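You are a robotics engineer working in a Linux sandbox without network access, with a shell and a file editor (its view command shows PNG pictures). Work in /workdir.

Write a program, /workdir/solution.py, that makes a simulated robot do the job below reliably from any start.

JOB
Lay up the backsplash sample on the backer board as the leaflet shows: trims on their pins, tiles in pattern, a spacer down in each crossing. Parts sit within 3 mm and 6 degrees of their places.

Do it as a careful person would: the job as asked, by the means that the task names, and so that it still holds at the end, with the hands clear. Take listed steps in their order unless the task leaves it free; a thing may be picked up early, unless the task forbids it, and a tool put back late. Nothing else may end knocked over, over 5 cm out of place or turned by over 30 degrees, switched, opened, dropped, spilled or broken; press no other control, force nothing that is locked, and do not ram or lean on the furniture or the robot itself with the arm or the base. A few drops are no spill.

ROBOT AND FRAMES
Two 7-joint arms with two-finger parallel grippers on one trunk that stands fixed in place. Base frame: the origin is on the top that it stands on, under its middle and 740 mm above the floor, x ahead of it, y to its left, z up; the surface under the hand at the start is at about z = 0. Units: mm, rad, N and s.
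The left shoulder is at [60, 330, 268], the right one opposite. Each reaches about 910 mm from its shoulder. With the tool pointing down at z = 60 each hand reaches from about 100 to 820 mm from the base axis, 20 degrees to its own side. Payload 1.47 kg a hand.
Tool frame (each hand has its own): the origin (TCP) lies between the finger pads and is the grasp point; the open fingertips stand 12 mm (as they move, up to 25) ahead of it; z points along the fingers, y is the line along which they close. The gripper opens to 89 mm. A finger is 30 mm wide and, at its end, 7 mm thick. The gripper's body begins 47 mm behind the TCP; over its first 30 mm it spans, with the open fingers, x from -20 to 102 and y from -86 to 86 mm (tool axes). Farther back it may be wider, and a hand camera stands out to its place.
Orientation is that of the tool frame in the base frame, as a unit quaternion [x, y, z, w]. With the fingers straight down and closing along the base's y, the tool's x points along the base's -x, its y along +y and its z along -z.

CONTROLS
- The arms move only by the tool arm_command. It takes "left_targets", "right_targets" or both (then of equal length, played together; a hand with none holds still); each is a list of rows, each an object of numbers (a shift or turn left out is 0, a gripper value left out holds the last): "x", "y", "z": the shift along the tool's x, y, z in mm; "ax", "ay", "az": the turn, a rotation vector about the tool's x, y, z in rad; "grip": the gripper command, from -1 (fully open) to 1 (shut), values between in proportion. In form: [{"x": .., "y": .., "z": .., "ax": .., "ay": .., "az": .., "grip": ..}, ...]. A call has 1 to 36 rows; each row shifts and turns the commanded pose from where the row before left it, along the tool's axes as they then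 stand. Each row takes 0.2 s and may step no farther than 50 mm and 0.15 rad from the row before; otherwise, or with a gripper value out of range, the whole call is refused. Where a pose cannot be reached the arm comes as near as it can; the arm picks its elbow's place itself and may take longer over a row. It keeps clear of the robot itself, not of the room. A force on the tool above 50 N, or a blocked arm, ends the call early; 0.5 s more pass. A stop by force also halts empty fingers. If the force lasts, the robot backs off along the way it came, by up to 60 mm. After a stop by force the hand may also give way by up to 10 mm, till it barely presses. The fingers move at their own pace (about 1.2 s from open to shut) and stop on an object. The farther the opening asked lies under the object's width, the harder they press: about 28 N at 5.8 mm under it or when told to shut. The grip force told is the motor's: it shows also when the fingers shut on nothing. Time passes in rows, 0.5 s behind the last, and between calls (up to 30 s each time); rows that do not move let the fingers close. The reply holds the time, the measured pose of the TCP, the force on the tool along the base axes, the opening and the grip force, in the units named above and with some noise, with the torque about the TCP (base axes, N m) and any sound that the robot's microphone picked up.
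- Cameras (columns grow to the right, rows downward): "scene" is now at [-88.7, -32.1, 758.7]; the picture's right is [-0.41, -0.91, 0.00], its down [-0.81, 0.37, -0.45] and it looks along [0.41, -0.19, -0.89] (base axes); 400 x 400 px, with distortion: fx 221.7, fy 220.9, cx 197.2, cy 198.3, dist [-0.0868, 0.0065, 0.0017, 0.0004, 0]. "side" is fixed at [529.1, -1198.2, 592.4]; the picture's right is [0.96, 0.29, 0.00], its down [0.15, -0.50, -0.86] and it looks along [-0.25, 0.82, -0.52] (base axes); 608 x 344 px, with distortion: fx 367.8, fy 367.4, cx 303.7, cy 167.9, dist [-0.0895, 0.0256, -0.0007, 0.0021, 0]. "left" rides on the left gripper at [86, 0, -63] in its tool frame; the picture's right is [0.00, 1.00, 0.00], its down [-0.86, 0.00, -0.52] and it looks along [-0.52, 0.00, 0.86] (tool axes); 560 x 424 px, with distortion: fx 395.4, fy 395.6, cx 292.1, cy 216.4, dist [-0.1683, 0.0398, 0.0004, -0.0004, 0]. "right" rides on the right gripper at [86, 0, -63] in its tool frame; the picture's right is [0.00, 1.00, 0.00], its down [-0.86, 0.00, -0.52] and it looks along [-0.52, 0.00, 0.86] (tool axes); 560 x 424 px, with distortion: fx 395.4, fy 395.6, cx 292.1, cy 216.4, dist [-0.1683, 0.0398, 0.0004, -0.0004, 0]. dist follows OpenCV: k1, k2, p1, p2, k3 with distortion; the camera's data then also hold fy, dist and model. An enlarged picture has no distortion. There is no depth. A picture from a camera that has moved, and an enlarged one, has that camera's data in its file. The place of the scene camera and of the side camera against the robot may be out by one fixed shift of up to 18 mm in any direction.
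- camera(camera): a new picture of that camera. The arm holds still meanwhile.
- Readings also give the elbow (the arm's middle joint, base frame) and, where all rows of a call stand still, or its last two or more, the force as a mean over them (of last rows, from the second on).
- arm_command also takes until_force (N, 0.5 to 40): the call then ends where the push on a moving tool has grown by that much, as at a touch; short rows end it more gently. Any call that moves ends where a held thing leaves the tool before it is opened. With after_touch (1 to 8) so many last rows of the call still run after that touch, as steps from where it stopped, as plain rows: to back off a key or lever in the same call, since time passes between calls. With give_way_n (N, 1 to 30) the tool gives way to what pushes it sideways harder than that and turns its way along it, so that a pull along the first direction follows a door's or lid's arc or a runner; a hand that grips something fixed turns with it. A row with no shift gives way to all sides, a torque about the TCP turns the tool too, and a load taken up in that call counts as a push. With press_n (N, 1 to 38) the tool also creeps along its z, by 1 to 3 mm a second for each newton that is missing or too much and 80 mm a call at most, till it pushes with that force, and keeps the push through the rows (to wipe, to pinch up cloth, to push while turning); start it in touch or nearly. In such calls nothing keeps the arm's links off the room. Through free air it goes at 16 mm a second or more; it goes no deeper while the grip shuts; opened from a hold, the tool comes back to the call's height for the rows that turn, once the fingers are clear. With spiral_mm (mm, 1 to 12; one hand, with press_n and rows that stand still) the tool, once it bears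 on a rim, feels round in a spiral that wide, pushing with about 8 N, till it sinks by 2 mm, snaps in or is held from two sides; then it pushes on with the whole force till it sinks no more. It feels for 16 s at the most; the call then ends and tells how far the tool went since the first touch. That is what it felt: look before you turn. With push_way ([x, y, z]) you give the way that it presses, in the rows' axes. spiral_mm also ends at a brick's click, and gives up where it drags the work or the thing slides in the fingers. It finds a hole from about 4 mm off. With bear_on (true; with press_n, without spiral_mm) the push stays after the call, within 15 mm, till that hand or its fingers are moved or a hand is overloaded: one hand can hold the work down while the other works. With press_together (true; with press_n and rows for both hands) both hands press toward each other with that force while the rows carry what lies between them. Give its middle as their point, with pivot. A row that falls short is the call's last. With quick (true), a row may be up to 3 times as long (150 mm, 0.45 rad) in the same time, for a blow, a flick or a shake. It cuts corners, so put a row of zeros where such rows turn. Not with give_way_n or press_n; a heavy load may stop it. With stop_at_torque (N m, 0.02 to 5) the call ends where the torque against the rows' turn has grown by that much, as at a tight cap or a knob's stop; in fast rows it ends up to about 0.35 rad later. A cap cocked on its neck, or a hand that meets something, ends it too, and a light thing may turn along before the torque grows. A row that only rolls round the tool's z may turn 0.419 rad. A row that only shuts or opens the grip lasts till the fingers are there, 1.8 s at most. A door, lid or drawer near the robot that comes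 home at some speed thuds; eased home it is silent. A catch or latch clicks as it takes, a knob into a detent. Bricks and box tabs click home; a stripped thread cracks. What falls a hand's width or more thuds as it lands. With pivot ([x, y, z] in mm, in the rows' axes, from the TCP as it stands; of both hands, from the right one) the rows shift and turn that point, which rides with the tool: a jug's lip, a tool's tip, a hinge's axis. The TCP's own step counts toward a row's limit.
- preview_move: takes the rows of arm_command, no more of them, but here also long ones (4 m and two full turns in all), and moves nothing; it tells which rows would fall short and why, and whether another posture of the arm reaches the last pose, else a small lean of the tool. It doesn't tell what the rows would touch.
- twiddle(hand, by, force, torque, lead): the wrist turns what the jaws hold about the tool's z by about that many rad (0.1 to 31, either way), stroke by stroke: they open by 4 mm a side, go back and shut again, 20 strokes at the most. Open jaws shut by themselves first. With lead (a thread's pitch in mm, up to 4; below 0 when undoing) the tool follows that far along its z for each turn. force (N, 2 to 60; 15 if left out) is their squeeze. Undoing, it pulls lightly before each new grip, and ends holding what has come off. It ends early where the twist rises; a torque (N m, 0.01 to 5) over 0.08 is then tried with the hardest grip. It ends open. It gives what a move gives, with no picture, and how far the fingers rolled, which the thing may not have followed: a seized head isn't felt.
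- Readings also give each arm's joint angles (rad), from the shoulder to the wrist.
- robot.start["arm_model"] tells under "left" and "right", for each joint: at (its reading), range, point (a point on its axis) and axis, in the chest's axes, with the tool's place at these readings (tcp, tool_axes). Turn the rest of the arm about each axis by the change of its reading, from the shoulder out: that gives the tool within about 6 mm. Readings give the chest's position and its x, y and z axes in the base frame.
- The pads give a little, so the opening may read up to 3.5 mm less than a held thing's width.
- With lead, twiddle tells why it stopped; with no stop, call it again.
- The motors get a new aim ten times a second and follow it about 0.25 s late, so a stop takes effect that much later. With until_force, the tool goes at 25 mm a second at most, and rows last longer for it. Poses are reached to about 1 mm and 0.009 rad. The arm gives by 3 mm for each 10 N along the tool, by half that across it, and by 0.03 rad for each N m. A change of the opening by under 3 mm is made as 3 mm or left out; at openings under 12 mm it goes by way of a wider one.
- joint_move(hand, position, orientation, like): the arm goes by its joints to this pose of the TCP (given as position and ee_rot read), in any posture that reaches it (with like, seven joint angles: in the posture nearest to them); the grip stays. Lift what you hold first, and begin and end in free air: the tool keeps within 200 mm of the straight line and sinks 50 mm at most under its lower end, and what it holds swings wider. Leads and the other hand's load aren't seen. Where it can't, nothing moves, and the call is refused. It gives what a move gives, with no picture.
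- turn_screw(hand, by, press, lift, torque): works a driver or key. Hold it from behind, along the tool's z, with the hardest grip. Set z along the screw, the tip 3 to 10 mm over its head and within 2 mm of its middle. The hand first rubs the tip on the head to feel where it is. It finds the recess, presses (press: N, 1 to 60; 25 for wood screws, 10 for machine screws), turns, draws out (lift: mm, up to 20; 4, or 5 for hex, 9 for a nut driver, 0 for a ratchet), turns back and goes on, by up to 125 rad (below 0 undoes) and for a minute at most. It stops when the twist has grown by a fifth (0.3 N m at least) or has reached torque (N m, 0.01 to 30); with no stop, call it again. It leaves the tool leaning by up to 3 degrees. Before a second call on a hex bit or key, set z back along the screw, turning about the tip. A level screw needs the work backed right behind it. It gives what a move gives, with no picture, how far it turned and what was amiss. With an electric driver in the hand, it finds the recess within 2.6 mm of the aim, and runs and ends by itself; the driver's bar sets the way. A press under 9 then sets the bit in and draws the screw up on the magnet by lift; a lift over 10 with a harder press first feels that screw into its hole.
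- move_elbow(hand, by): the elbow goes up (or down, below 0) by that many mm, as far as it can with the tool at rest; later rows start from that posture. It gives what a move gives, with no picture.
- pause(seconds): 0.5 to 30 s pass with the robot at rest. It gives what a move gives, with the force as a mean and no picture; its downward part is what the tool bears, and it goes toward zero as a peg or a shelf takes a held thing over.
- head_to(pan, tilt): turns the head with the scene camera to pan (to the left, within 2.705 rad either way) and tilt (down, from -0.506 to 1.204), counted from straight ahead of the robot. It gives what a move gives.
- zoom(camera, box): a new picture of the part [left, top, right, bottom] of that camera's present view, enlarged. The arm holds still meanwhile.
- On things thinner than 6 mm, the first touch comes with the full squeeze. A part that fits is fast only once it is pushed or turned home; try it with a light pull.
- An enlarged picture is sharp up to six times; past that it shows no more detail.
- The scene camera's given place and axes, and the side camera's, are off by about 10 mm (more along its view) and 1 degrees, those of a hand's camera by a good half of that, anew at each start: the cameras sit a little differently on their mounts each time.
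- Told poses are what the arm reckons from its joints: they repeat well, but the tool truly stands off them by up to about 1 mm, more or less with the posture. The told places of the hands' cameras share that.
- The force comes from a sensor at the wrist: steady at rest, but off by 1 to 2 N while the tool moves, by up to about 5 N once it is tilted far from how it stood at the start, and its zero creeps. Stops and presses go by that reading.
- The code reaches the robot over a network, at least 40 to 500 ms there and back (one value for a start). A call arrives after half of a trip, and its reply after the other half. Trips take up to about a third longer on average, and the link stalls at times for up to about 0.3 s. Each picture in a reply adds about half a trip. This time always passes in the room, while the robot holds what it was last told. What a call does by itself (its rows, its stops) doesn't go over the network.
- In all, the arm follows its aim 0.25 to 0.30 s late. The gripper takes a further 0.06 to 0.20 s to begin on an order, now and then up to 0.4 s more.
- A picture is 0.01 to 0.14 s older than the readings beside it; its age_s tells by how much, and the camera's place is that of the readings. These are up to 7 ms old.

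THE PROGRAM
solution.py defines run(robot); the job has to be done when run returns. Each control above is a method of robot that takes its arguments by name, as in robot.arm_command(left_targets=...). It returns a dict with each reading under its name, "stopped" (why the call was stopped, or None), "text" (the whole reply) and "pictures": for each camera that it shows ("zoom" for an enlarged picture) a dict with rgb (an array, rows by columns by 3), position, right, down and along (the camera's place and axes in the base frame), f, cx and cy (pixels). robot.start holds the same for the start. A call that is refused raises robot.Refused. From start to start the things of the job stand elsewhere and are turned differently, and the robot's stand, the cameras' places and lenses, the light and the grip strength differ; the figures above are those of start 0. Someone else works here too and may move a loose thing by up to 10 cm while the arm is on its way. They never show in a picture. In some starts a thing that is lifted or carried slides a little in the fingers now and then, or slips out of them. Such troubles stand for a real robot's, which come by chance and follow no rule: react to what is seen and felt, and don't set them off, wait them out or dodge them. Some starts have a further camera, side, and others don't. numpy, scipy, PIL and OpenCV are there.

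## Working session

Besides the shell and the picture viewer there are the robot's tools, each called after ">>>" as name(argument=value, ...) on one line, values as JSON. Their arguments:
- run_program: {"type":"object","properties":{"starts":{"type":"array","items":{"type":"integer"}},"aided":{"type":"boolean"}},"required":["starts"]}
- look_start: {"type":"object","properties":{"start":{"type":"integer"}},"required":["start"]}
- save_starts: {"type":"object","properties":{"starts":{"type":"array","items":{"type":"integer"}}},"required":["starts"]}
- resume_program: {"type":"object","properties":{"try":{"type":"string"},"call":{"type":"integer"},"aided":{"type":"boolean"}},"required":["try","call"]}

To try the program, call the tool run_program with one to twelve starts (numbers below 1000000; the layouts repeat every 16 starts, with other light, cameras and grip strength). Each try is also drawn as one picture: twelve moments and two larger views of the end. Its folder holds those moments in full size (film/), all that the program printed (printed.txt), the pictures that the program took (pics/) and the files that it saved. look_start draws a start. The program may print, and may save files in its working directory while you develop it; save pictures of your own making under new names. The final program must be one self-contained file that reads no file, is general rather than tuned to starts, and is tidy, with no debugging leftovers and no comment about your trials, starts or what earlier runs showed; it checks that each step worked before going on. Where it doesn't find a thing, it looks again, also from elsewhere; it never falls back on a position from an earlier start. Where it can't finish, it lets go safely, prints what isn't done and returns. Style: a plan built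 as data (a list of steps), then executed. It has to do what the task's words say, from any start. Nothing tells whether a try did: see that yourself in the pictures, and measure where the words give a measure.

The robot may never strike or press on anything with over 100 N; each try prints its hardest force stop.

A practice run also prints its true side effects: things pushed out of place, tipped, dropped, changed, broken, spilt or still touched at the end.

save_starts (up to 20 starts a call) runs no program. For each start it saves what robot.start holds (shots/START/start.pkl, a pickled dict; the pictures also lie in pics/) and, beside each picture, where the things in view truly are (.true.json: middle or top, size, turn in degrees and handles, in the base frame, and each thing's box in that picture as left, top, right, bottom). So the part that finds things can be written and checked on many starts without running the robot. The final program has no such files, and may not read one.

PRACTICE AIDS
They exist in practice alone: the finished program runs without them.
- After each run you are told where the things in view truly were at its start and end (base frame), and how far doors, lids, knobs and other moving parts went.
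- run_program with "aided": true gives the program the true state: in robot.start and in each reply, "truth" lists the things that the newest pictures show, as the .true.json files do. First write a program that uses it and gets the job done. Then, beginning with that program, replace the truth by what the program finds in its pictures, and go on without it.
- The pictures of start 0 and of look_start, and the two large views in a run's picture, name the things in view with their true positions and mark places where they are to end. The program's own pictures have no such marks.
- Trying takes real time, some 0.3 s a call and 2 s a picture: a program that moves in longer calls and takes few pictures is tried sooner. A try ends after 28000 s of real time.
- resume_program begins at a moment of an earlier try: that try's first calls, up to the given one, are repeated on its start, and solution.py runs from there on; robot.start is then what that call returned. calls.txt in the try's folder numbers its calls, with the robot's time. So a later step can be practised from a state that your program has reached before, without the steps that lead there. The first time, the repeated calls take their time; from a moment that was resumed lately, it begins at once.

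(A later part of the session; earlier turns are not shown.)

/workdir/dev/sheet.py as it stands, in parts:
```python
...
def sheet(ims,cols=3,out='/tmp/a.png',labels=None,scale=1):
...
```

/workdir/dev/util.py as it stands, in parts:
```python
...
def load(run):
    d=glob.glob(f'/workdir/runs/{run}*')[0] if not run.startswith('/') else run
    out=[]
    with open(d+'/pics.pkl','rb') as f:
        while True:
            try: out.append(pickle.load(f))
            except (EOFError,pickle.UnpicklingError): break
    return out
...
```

View /workdir/start0/pics/000_scene.png

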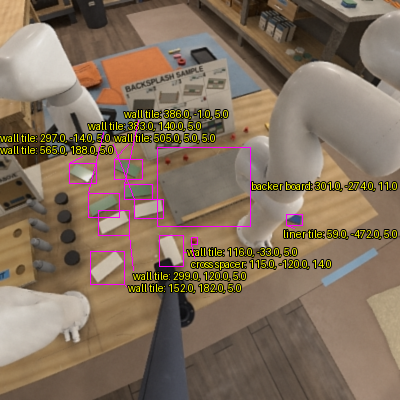

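```bash
cd /workdir; cat runs/006_start0/printed.txt | cut -c1-250 | head -120; ls runs/006_start0/pics runs/004_start0/pics; cat dev/sheet.py
```

```text
jm right [ 390. -641.  130.] err [ 0.2  0.3 -0.2] [0.12 0.11 0.09] None t 3.7 real 2.45 want [-0.76  0.08  0.    2.25 -0.    0.81 -0.62] got [-0.859, 0.08, 0.105, 2.248, -0.012, 0.817, -0.607]
go right [ 390. -641.   28.] err [ 0.4 -0.7 -0.1] [ 0.12  0.11 -0.15] None t 8.1 real 1.50 [] [-0.742, 0.309, -0.014, 2.304, 0.009, 0.532, -0.621] 35.9 [0.3, 0.0, -0.2]
grasp [ 389.9 -641.2   27.8] 16.0 27.1 [0.1, 0.0, -0.1] [0.0, 0.01, 0.02] None 10.6
go right [ 390. -641.   75.] err [-0.1  0.5  0.2] [0.13 0.22 0.09] None t 12.1 real 1.66 [] [-0.737, 0.192, -0.017, 2.292, 0.003, 0.665, -0.62] 16.0 [-0.4, 0.0, -0.7]
lift [ 389.9 -640.5   75.2] 16.0 28.1 [-0.4, 0.0, -0.7] [0.0, 0.0, 0.0] None 12.1
go right [ 300.2 -443.3   55. ] err [ 0.53 -0.09 -0.5 ] [-0.12 -0.34  0.01] None t 14.3 real 2.36 [] [-0.531, -0.335, 0.11, 2.964, 0.077, 0.506, -0.473] 16.0 [0.3, -0.4, 0.8]
go right [ 300.2 -443.3   52. ] err [ 0.93 -0.49  0.9 ] [0.   0.   0.13] None t 15.5 real 1.28 [] [-0.532, -0.321, 0.112, 2.958, 0.073, 0.504, -0.469] 16.0 [0.4, -0.4, 2.1]
down [ 299.4 -443.7   42.7] 16.0 27.5 [0.0, -0.1, -0.5] [0.01, 0.02, 0.0] stopped in row 2 (right hand): the force on the tool changed by as much as was asked; the commanded pose now lies on the row's line, as far along as the tool got 18.0
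spiral [ 303.3 -445.2   41.2] 16.0 27.4 [1.8, 1.4, 6.3] [0.04, 0.21, -0.05] None 36.4
, tilt: [-0.422, 1.1]
go right [ 300.2 -443.3  110. ] err [-2.77  0.11 -2.6 ] [-0.11  0.23  0.47] None t 40.3 real 1.07 [] [-0.508, -0.546, 0.073, 2.915, 0.051, 0.775, -0.468] 26.1 [0.3, -0.2, -0.1]
go right [ 297.4 -443.2  120. ] err [ 0.4 -0.5  0.6] [ 0.12  0.11 -0.  ] None t 42.3 real 1.00 [] [-0.506, -0.579, 0.07, 2.892, 0.049, 0.833, -0.466] 26.1 [0.1, -0.1, -0.1]
jm right [ 197. -677.  110.] err [-0.7  0.  -0.5] [ 0.04 -0.11 -0.23] None t 45.5 real 2.37 want [-1.19 -0.13  0.    2.56 -0.    0.71  1.16] got [-1.145, -0.127, -0.052, 2.557, -0.007, 0.712, 1.168]
go right [ 197.  -677.    25.5] err [ 0.8 -0.4  0.2] [ 0.15 -0.06  0.03] None t 49.7 real 1.18 [] [-1.129, 0.119, -0.063, 2.599, 0.021, 0.428, 1.147] 64.0 [0.2, -0.2, 0.0]
grasp [ 197.7 -677.2   26.1] 49.9 27.0 [0.2, 0.4, 0.2] [-0.02, 0.08, -0.02] None 52.0
go right [ 197. -677.   75.] err [-0.8 -0.1 -0.3] [0.11 0.04 0.03] None t 53.4 real 1.66 [] [-1.121, -0.037, -0.077, 2.585, -0.002, 0.593, 1.161] 49.9 [0.1, -0.3, -1.3]
lift [ 196.2 -677.1   74.7] 49.9 27.4 [0.1, -0.3, -1.3] [0.03, 0.02, 0.0] None 53.4
go right [ 239.6 -380.4   75. ] err [-0.75  1.   -1.8 ] [-0.24  0.08  0.14] None t 56.7 real 4.02 [] [0.187, -1.028, -0.73, 3.161, -0.744, 1.016, 1.794] 49.9 [-0.1, -0.3, -1.1]
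go right [ 239.6 -380.4   51.5] err [ 0.45 -1.    0.3 ] [-0.16  0.    0.14] None t 57.9 real 1.29 [] [0.295, -0.981, -0.965, 3.159, -0.979, 0.972, 1.904] 49.9 [0.0, 0.0, -1.1]
down [ 240.  -381.    38.8] 49.9 27.2 [0.1, 0.2, 0.4] [0.08, 0.07, 0.0] stopped in row 2 (right hand): the force on the tool changed by as much as was asked; the commanded pose now lies on the row's line, as far along as the tool got 60.9
open [ 240.  -381.    38.8] 54.2 0.1 [0.1, -0.1, -0.1] [0.01, 0.03, 0.0] None 63.7
go right [ 239.5 -380.9   55. ] err [0.46 0.04 0.5 ] [-0.16  0.    0.14] None t 64.9 real 0.77 [] [0.365, -1.091, -1.047, 3.145, -1.051, 1.089, 1.96] 54.2 [0.2, -0.1, -0.3]
shut [ 239.2 -380.7   55.2] 3.5 0.1 [0.1, -0.1, -0.2] [0.01, 0.02, 0.0] None 66.9
go right [ 278.5 -381.8   55. ] err [-0.03 -0.89 -0.3 ] [ 0.32 -0.   -0.35] None t 68.1 real 0.92 [] [0.609, -0.899, -1.145, 3.011, -1.051, 0.955, 2.061] 3.1 [0.3, -0.2, 0.0]
go right [ 278.5 -381.8   40. ] err [ 0.47 -0.09  0.  ] [-0.08  0.08  0.14] None t 69.3 real 0.77 [] [0.653, -0.819, -1.213, 3.014, -1.108, 0.871, 2.087] 3.5 [0.2, 0.0, -0.1]
go right [ 263.5 -381.5   40. ] err [0.27 0.67 0.3 ] [-0.16  0.    0.14] None t 71.9 real 1.68 [] [0.55, -0.876, -1.169, 3.067, -1.117, 0.908, 2.056] 3.1 [0.4, -0.3, -0.2]
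push [ 263.8 -380.8   40.3] 3.1 0.1 [0.4, -0.3, -0.2] [0.01, 0.01, 0.0] None 71.9
go right [ 267.5 -381.6   40. ] err [-0.33 -0.94 -0.6 ] [ 0.16 -0.16 -0.18] None t 74.0 real 0.94 [] [0.572, -0.873, -1.199, 3.054, -1.131, 0.904, 2.063] 3.1 [0.0, 0.3, -0.1]
go right [ 228.5 -380.7  110. ] err [-0.24 -0.    0.4 ] [-0.09 -0.4  -0.18] None t 75.6 real 1.01 [] [0.328, -1.375, -0.787, 3.108, -0.785, 1.391, 1.901] 3.1 [0.2, -0.1, 0.0]
go right [ 228.3 -380.7  120. ] err [-0.3  0.6  0.4] [0.16 0.16 0.  ] None t 77.6 real 0.87 [] [0.346, -1.386, -0.749, 3.087, -0.742, 1.422, 1.902] 3.1 [0.0, -0.1, -0.1]
refused [386.  -1. 110.] it found no way there; nothing moved
go right [386.   -1.   25.5] err [-18.8 -43.5  10.1] [ -0.25  -0.05 -18.87] None t 86.7 real 3.53 [] [2.606, -0.691, -1.874, 2.356, -0.979, 0.829, 0.48] 63.6 [-0.1, -0.1, 0.0]
grasp [366.7 -44.6  35.6] 43.7 0.0 [0.1, -0.1, 0.0] [0.01, 0.02, 0.0] None 88.4
go right [386.  -1.  75.] err [-19.3 -43.5 -39.4] [ -0.23   0.11 -18.87] None t 89.6 real 0.80 [] [2.604, -0.693, -1.873, 2.358, -0.977, 0.827, 0.476] 43.7 [0.1, 0.0, -0.1]
lift [366.7 -44.5  35.6] 43.7 0.1 [0.1, 0.0, -0.1] [0.0, 0.02, 0.0] None 89.6
go right [ 241.9 -273.    75. ] err [-0.14  1.17 -0.5 ] [ 0.4  -0.25  0.14] None t 92.1 real 1.59 [] [1.04, -1.281, -1.066, 3.105, -1.058, 1.292, -0.543] 43.7 [0.2, -0.1, 0.0]
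go right [ 241.9 -273.    51.5] err [-0.34 -1.13  0.3 ] [-0.32  0.33 -0.02] None t 93.3 real 1.02 [] [1.058, -1.18, -1.18, 3.114, -1.168, 1.197, -0.52] 43.7 [0.0, -0.1, 0.0]
down [ 242.  -274.1   36.4] 43.7 0.1 [-0.1, 0.1, 0.9] [0.05, 0.01, 0.02] None 95.8
open [ 241.8 -274.2   35.6] 53.4 0.1 [0.2, 0.0, 0.0] [0.0, 0.03, 0.01] None 98.9
go right [ 241.9 -273.    55. ] err [0.26 0.07 0.5 ] [-0.32  0.   -0.02] None t 100.1 real 1.27 [] [1.056, -1.192, -1.157, 3.114, -1.15, 1.208, -0.52] 53.4 [0.1, -0.1, -0.1]
shut [ 242.3 -272.9   55.1] 2.7 0.0 [0.2, -0.1, 0.0] [0.01, 0.03, 0.01] None 102.1
go right [ 280.9 -273.8   55. ] err [ 0.17  0.04 -0.6 ] [ 0.08  0.08 -0.18] None t 103.3 real 0.89 [] [1.215, -1.086, -1.269, 2.981, -1.19, 1.14, -0.499] 2.7 [0.1, -0.2, -0.2]
go right [ 280.9 -273.8   40. ] err [0.07 0.14 0.8 ] [0.24 0.08 0.3 ] None t 104.5 real 0.89 [] [1.237, -1.047, -1.342, 2.986, -1.257, 1.084, -0.489] 2.7 [0.3, 0.1, -0.2]
go right [ 265.9 -273.5   40. ] err [-0.74  0.4   0.  ] [ 0.24 -0.08 -0.18] None t 107.0 real 1.44 [] [1.169, -1.068, -1.306, 3.04, -1.253, 1.091, -0.485] 2.7 [0.2, -0.1, -0.1]
push [ 265.2 -273.1   40. ] 2.7 0.0 [0.2, -0.1, -0.1] [0.01, 0.04, 0.01] None 107.0
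go right [ 269.9 -273.6   40. ] err [ 0.17 -0.31  0.1 ] [-0.24  0.08 -0.18] None t 109.0 real 1.02 [] [1.199, -1.051, -1.314, 3.019, -1.25, 1.091, -0.478] 2.7 [0.0, -0.2, 0.1]
go right [ 230.9 -272.7  110. ] err [-0.14 -0.68 -0.9 ] [-0.17 -0.32  0.14] None t 110.6 real 1.18 [] [1.03, -1.405, -0.864, 3.087, -0.862, 1.438, -0.562] 2.7 [0.3, 0.0, 0.0]
go right [ 230.8 -273.4  120. ] err [0.3 0.7 0.2] [0.08 0.08 0.16] None t 112.5 real 0.99 [] [1.054, -1.41, -0.82, 3.061, -0.817, 1.466, -0.559] 2.7 [0.0, -0.2, -0.1]
jm right [ 299. -547.  110.] err [ 0.1  0.3 -0.1] [ 0.03  0.11 -0.27] None t 115.7 real 2.34 want [-0.74 -0.3   0.    2.72 -0.    0.72 -0.21] got [-0.747, -0.3, 0.012, 2.723, 0.005, 0.721, -0.213]
go right [ 299. -547.   27.] err [-0.4 -0.1  0. ] [ 0.06  0.22 -0.13] None t 120.1 real 1.34 [] [-0.74, -0.021, 0.002, 2.775, -0.002, 0.391, -0.211] 47.6 [-0.1, 0.0, -0.2]
grasp [ 299.2 -546.9   26.9] 33.9 27.2 [0.2, -0.1, 0.2] [0.01, 0.08, 0.01] None 122.5
go right [ 299. -547.   75.] err [-0.9  0.1  0.5] [-0.06 -0.22  0.45] None t 123.9 real 1.69 [] [-0.733, -0.204, -0.005, 2.763, 0.002, 0.578, -0.225] 33.9 [-0.1, -0.1, -0.9]
lift [ 298.1 -546.9   75.5] 33.9 27.3 [-0.1, -0.1, -0.9] [0.02, -0.01, 0.0] None 123.9
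go right [ 285.5 -381.4   75. ] err [ 0.46 -0.38 -0.2 ] [-0.08 -0.08 -0.18] None t 126.7 real 3.14 [] [-0.545, -0.621, 0.431, 3.044, 0.38, 0.709, 1.115] 33.9 [0.0, -0.1, -0.8]
go right [ 285.5 -381.4   53. ] err [0.06 0.32 0.3 ] [-0.24 -0.08 -0.18] None t 128.0 real 1.58 [] [-0.543, -0.517, 0.454, 3.065, 0.4, 0.581, 1.117] 33.9 [0.0, -0.2, -0.6]
down [ 286.5 -381.5   39.5] 33.9 26.8 [0.2, 0.0, 0.1] [-0.02, 0.0, 0.02] stopped in row 2 (right hand): the force on the tool changed by as much as was asked; the commanded pose now lies on the row's line, as far along as the tool got 130.6
open [ 286.5 -381.4   39.4] 37.8 0.1 [0.0, -0.1, 0.1] [0.01, 0.0, 0.01] None 133.5
go right [ 285.5 -382.    55. ] err [-0.23  0.06  0.4 ] [ 0.41  0.08 -0.18] None t 134.8 real 1.09 [] [-0.545, -0.52, 0.44, 3.06, 0.396, 0.6, 1.105] 37.8 [0.3, -0.1, 0.0]
shut [ 285.2 -381.9   55.1] 4.3 0.0 [0.1, 0.0, -0.1] [0.0, 0.01, 0.01] None 136.6
go right [ 316.5 -382.7   55. ] err [ 0.58 -0.15 -0.2 ] [-0.16  0.   -0.18] None t 137.8 real 0.89 [] [-0.604, -0.375, 0.494, 2.962, 0.339, 0.541, 1.164] 4.3 [0.3, -0.1, 0.1]
go right [ 316.5 -382.7   40. ] err [-0.32  0.05  0.  ] [-0.16  0.   -0.18] None t 139.1 real 0.89 [] [-0.616, -0.304, 0.51, 2.972, 0.33, 0.457, 1.173] 4.3 [0.2, -0.1, 0.0]
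go right [ 301.5 -382.3   40. ] err [-0.42 -0.38 -0.2 ] [ 0.16 -0.33 -0.18] None t 141.5 real 1.66 [] [-0.576, -0.365, 0.473, 3.023, 0.379, 0.469, 1.126] 4.3 [0.3, -0.2, -0.2]
push [ 301.1 -382.7   39.8] 4.3 0.0 [0.3, -0.2, -0.2] [0.03, 0.0, 0.01] None 141.5
go right [ 305.5 -382.4   40. ] err [ 0.38  0.01 -0.2 ] [0.01 0.49 0.3 ] None t 143.5 real 1.58 [] [-0.595, -0.34, 0.492, 3.0, 0.349, 0.476, 1.145] 4.3 [0.2, -0.1, -0.2]
go right [ 274.5 -381.7  110. ] err [-0.63  0.62  0.5 ] [ 0.07 -0.57 -0.1 ] None t 145.0 real 1.08 [] [-0.529, -0.84, 0.367, 3.037, 0.344, 0.929, 1.108] 4.3 [0.1, -0.2, 0.0]
go right [ 274.5 -381.7   52. ] err [-0.53 -0.48 -0.5 ] [-0.08  0.24  0.14] None t 147.2 real 1.22 [] [-0.527, -0.553, 0.429, 3.096, 0.396, 0.599, 1.101] 4.3 [0.3, -0.2, -0.1]
touch [ 274.4 -382.2   46.1] 0.0 6.0 [0.1, -0.3, -0.2] [0.04, 0.0, 0.01] stopped in row 2 (right hand): the force on the tool changed by as much as was asked; the commanded pose now lies on the row's line, as far along as the tool got 148.8
drag [ 294.4 -382.4   46.2] 3.9 0.7 [-4.0, 0.1, 9.2] [0.02, 0.09, -0.03] None 151.9
drag [ 294.9 -382.5   46.1] 3.1 0.0 [-1.0, -0.1, 4.2] [0.02, 0.02, 0.01] None 155.0
go right [ 298.5 -382.3  110. ] err [-0.42  0.25 -0.9 ] [0.   0.   0.46] None t 157.6 real 1.96 [] [-0.55, -0.689, 0.396, 2.962, 0.33, 0.855, 1.126] 3.9 [0.0, -0.2, -0.2]
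jm right [ 215. -120.  110.] err [-0.1  0.  -0.4] [-0.11 -0.04  0.05] None t 161.2 real 2.03 want [ 0.93 -0.56  0.    2.92 -0.    0.79  0.13] got [0.916, -0.564, 0.023, 2.92, 0.016, 0.785, 0.122]
go right [ 115. -120.   90.] err [ 0.  -0.4  0.7] [ 0.04 -0.11 -0.1 ] None t 164.5 real 1.00 [] [1.154, -0.756, 0.222, 3.079, 0.206, 0.817, 0.372] 30.0 [0.0, -0.3, -0.1]
go right [ 115. -120.   37.] err [-0.2 -0.2 -0.2] [-0.13  0.32  0.05] None t 165.9 real 0.88 [] [1.159, -0.466, 0.246, 3.126, 0.246, 0.485, 0.358] 30.0 [-0.2, -0.1, 0.1]
grasp [ 114.8 -120.2   36.8] 14.0 23.3 [-0.1, -0.1, 0.0] [0.02, -0.01, 0.01] None 168.3
go right [ 115. -120.   80.] err [0.  1.1 0.5] [0.06 0.15 0.01] None t 169.8 real 1.42 [] [1.152, -0.703, 0.229, 3.087, 0.222, 0.756, 0.363] 14.0 [-0.2, 0.1, -0.4]
go right [ 215. -120.   80.] err [ 0.4 -0.8 -0.7] [0.02 0.26 0.01] None t 171.4 real 1.41 [] [0.883, -0.456, 0.058, 2.955, 0.049, 0.646, 0.093] 14.0 [-0.2, 0.0, -0.1]
go right [ 256.7 -327.3   80. ] err [-0.64 -0.19  0.  ] [ 0.17 -0.43  0.07] None t 173.8 real 2.03 [] [0.316, -0.904, -0.476, 3.149, -0.48, 0.892, -0.445] 14.0 [0.0, 0.0, -0.1]
go right [ 256.7 -327.3   61. ] err [-0.34  1.11  0.2 ] [-0.13  0.32  0.07] None t 175.0 real 1.04 [] [0.319, -0.78, -0.497, 3.159, -0.506, 0.77, -0.431] 14.0 [-0.2, -0.1, -0.1]
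down [ 257.4 -326.1   49.3] 14.0 23.9 [0.1, -0.1, 0.5] [0.04, 0.0, 0.01] stopped in row 2 (right hand): the force on the tool changed by as much as was asked; the commanded pose now lies on the row's line, as far along as the tool got 177.6
go right [ 256.7 -327.3  110. ] err [-0.64 -0.29  0.5 ] [-0.08 -0.4  -0.04] None t 181.5 real 1.02 [] [0.421, -1.049, -0.527, 3.087, -0.517, 1.091, -0.372] 23.8 [0.0, -0.2, -0.2]
runs/004_start0/pics:
000_left.json
000_left.png
000_right.json
000_right.png
000_scene.json
000_scene.png
000_side.json
000_side.png
004_right.json
004_right.png
006_right.json
006_right.png
009_right.json
009_right.png
011_right.json
011_right.png
014_right.json
014_right.png
016_right.json
016_right.png
020_right.json
020_right.png
024_right.json
024_right.png
028_right.json
028_right.png
031_right.json
031_right.png
035_right.json
035_right.png
039_right.json
039_right.png
055_right.json
055_right.png
066_right.json
066_right.png
078_right.json
078_right.png
088_right.json
088_right.png
089_zoom.json
089_zoom.png
093_right.json
093_right.png
094_zoom.json
094_zoom.png
097_right.json
097_right.png
098_zoom.json
098_zoom.png
102_right.json
102_right.png
103_zoom.json
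103_zoom.png

runs/006_start0/pics:
000_left.json
000_left.png
000_right.json
000_right.png
000_scene.json
000_scene.png
000_side.json
000_side.png
004_right.json
004_right.png
006_right.json
006_right.png
012_right.json
012_right.png
015_right.json
015_right.png
020_right.json
020_right.png
026_right.json
026_right.png
033_right.json
033_right.png
036_right.json
036_right.png
037_zoom.json
037_zoom.png
044_right.json
044_right.png
046_right.json
046_right.png
050_right.json
050_right.png
055_right.json
055_right.png
063_right.json
063_right.png
065_right.json
065_right.png
066_zoom.json
066_zoom.png
074_right.json
074_right.png
076_right.json
076_right.png
080_right.json
080_right.png
085_right.json
085_right.png
092_right.json
092_right.png
094_right.json
094_right.png
095_zoom.json
095_zoom.png
102_right.json
102_right.png
105_right.json
105_right.png
108_right.json
108_right.png
111_right.json
111_right.png
114_right.json
114_right.png
116_right.json
116_right.png
119_right.json
119_right.png
130_right.json
130_right.png
133_right.json
133_right.png
136_right.json
136_right.png
from PIL import Image, ImageDraw
import numpy as np
def sheet(ims,cols=3,out='/tmp/a.png',labels=None,scale=1):
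    ims=[Image.fromarray(np.ascontiguousarray(i)) if not isinstance(i,Image.Image) else i for i in ims]
    if scale!=1: ims=[i.resize((int(i.size[0]*scale),int(i.size[1]*scale)),Image.LANCZOS) for i in ims]
    w=max(i.size[0] for i in ims);h=max(i.size[1] for i in ims)
    W=Image.new('RGB',(w*cols,h*((len(ims)+cols-1)//cols)))
    for n,i in enumerate(ims):
        W.paste(i,((n%cols)*w,(n//cols)*h))
        if labels: ImageDraw.Draw(W).text(((n%cols)*w+3,(n//cols)*h+3),str(labels[n]),fill=(0,255,255))
    W.save(out)
```

View /workdir/runs/006_start0/film.png

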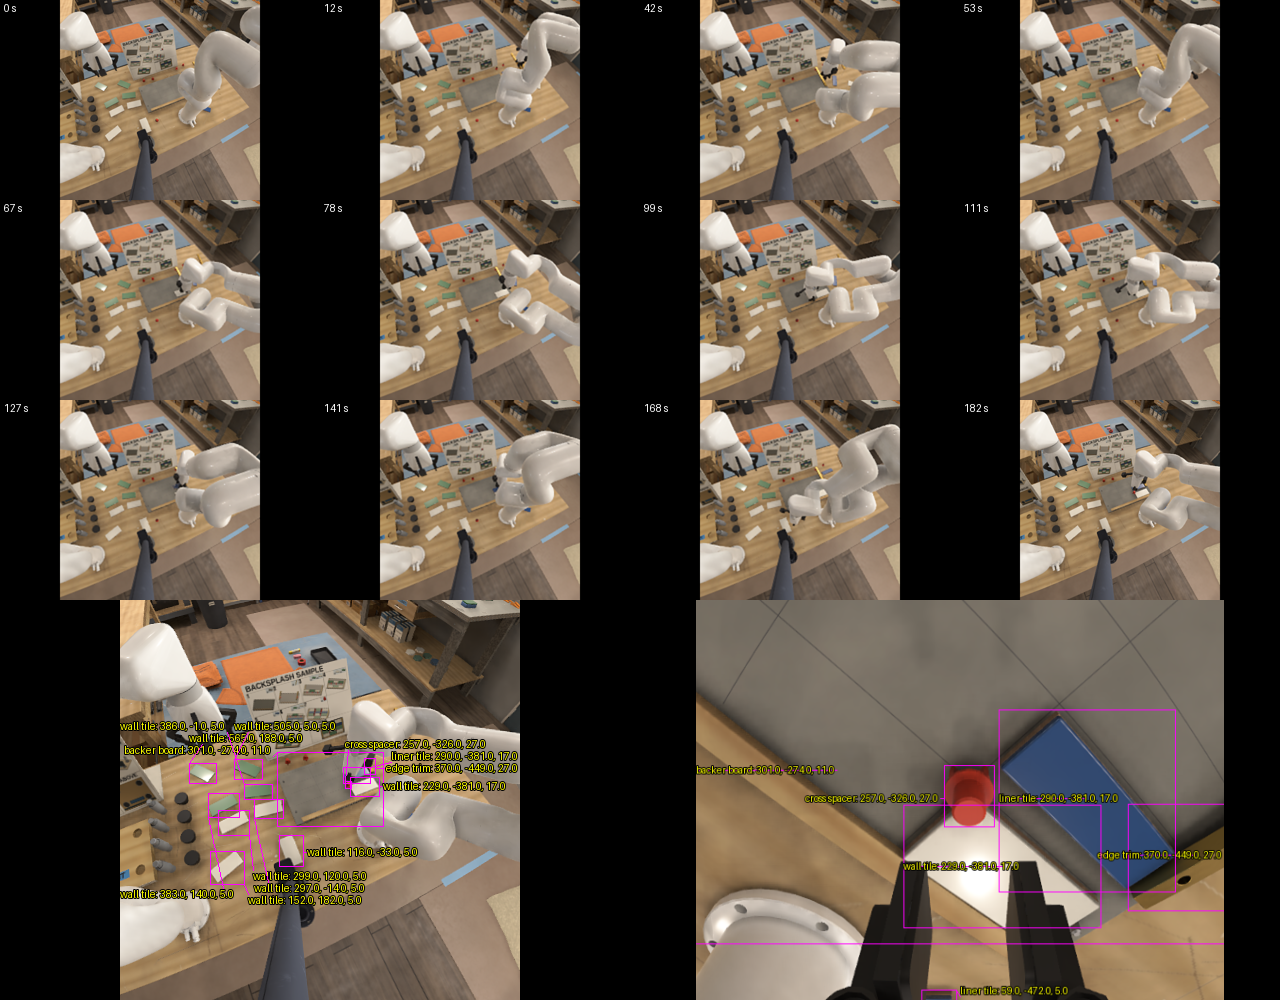

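```bash
cd /workdir; ls runs/002_start0/pics runs/003_start0/pics runs/005_start13/pics | grep png | tr '\n' ' '; python3 - <<'E'
import json,glob
for n in range(16):
    things={}
    for f in glob.glob(f'shots/{n}/pics/*.true.json'):
        d=json.load(open(f))
        for t in (d if isinstance(d,list) else d.get('things',d)):
            things[json.dumps({k:v for k,v in t.items() if k!='box'})]=t
    if n==0:
        for k in list(things)[:4]: print(k)
    print(n,len(things))
E
cat dev/base.py | head -40; ls /tmp/*.py /tmp/*.pkl 2>/dev/null
```

```text
000_left.png 000_right.png 000_scene.png 000_side.png 001_zoom.png 002_zoom.png 003_zoom.png 004_zoom.png 005_zoom.png 006_zoom.png 007_zoom.png 008_zoom.png 010_zoom.png 011_zoom.png 012_zoom.png 000_left.png 000_right.png 000_scene.png 000_side.png 007_right.png 011_right.png 014_right.png 018_right.png 021_right.png 025_right.png 028_right.png 032_right.png 035_right.png 039_right.png 042_right.png 000_left.png 000_right.png 000_scene.png 000_side.png {"name": "backer board", "centre": [301.0, -274.0, 11.0], "size": [370.0, 230.0, 22.0], "yaw": -91.0, "tilt": 0, "foot_top_z": [0.0, 22.0]}
{"name": "edge trim", "centre": [466.0, -729.0, 6.0], "size": [16.0, 196.0, 12.0], "yaw": 75.0, "tilt": 0, "foot_top_z": [0.0, 12.0]}
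{"name": "edge trim", "centre": [390.0, -641.0, 6.0], "size": [16.0, 196.0, 12.0], "yaw": -98.0, "tilt": 0, "foot_top_z": [0.0, 12.0]}
{"name": "wall tile", "centre": [197.0, -677.0, 5.0], "size": [104.0, 50.0, 9.0], "yaw": 45.0, "tilt": 0, "foot_top_z": [0.0, 9.0]}
0 16
1 16
2 16
3 16
4 16
5 16
6 16
7 16
8 16
9 16
10 16
11 16
12 16
13 16
14 16
15 16
import numpy as np, time, pickle, json
from scipy.spatial.transform import Rotation as Rot
def down(az):
    c,s=np.cos(az),np.sin(az)
    return np.array([[c,s,0],[s,-c,0],[0,0,-1.]])
class A:
    def __init__(s,robot,hand):
        s.r=robot; s.h=hand; s.last=robot.start; s.log=[]
    def pose(s):
        return np.array(s.last[s.h+'_position'],float), Rot.from_quat(s.last[s.h+'_ee_rot']).as_matrix()
    def rows(s,p,R,step=40,astep=0.12,grip=None,frm=None):
        p0,R0=frm or s.pose()
        rv=Rot.from_matrix(R0.T@R).as_rotvec()
        n=int(max(1,np.ceil(np.linalg.norm(p-p0)/step),np.ceil(np.linalg.norm(rv)/astep)))
        out=[];Rc=R0
        for i in range(n):
            d=Rc.T@((p-p0)/n); a=rv/n
            row=dict(x=float(d[0]),y=float(d[1]),z=float(d[2]),ax=float(a[0]),ay=float(a[1]),az=float(a[2]))
            if grip is not None: row['grip']=grip
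            out.append(row); Rc=Rc@Rot.from_rotvec(a).as_matrix()
        return out
    def cmd(s,rows,**kw):
        t=time.time()
        s.last=s.r.arm_command(**{s.h+'_targets':rows},**kw)
        s.dt=time.time()-t
        return s.last
    def go(s,p,R,step=40,grip=None,quiet=False,**kw):
        p=np.array(p,float)
        s.cmd(s.rows(p,R,step,grip=grip),**kw)
        p1,R1=s.pose()
        if not quiet: print('go',s.h,p.round(1),'err',(p1-p).round(2),np.degrees(Rot.from_matrix(R1@R.T).as_rotvec()).round(2),s.last['stopped'],'t',s.last['t'],'real %.2f'%s.dt,list(s.last['pictures']),s.last[s.h+'_joint angles'],s.last[s.h+'_width'],s.last[s.h+'_ft_force'])
    def pic(s,tag,box=None):
        t=time.time()
        r=s.r.camera(camera=s.h) if box is None else s.r.zoom(camera=s.h,box=box)
        p=r['pictures'][s.h if box is None else 'zoom']
        s.log.append(dict(tag=tag,pic=p,read={k:v for k,v in s.last.items() if k not in('pictures',)},reply={k:v for k,v in r.items() if k!='pictures'}))
        return p
    def save(s,name):
        pickle.dump(s.log,open(name,'wb'))
/tmp/b0.pkl
/tmp/t.py
/tmp/t1.py
/tmp/t2.py
/tmp/t3.py
/tmp/t4.py
```

```bash
cd /workdir; python3 - <<'E'
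import sys; sys.path.insert(0,'dev')
from sheet import sheet
from PIL import Image
ims=[Image.open(f'runs/002_start0/pics/{n:03d}_zoom.png') for n in (1,2,3,4,5,6,7,8,10,11,12)]
print([i.size for i in ims])
sheet(ims,4,'/tmp/a.png',labels=(1,2,3,4,5,6,7,8,10,11,12),scale=0.6)
E
```

```text
[(400, 400), (400, 400), (400, 400), (400, 400), (400, 400), (400, 400), (560, 420), (560, 420), (560, 420), (560, 420), (608, 346)]
```

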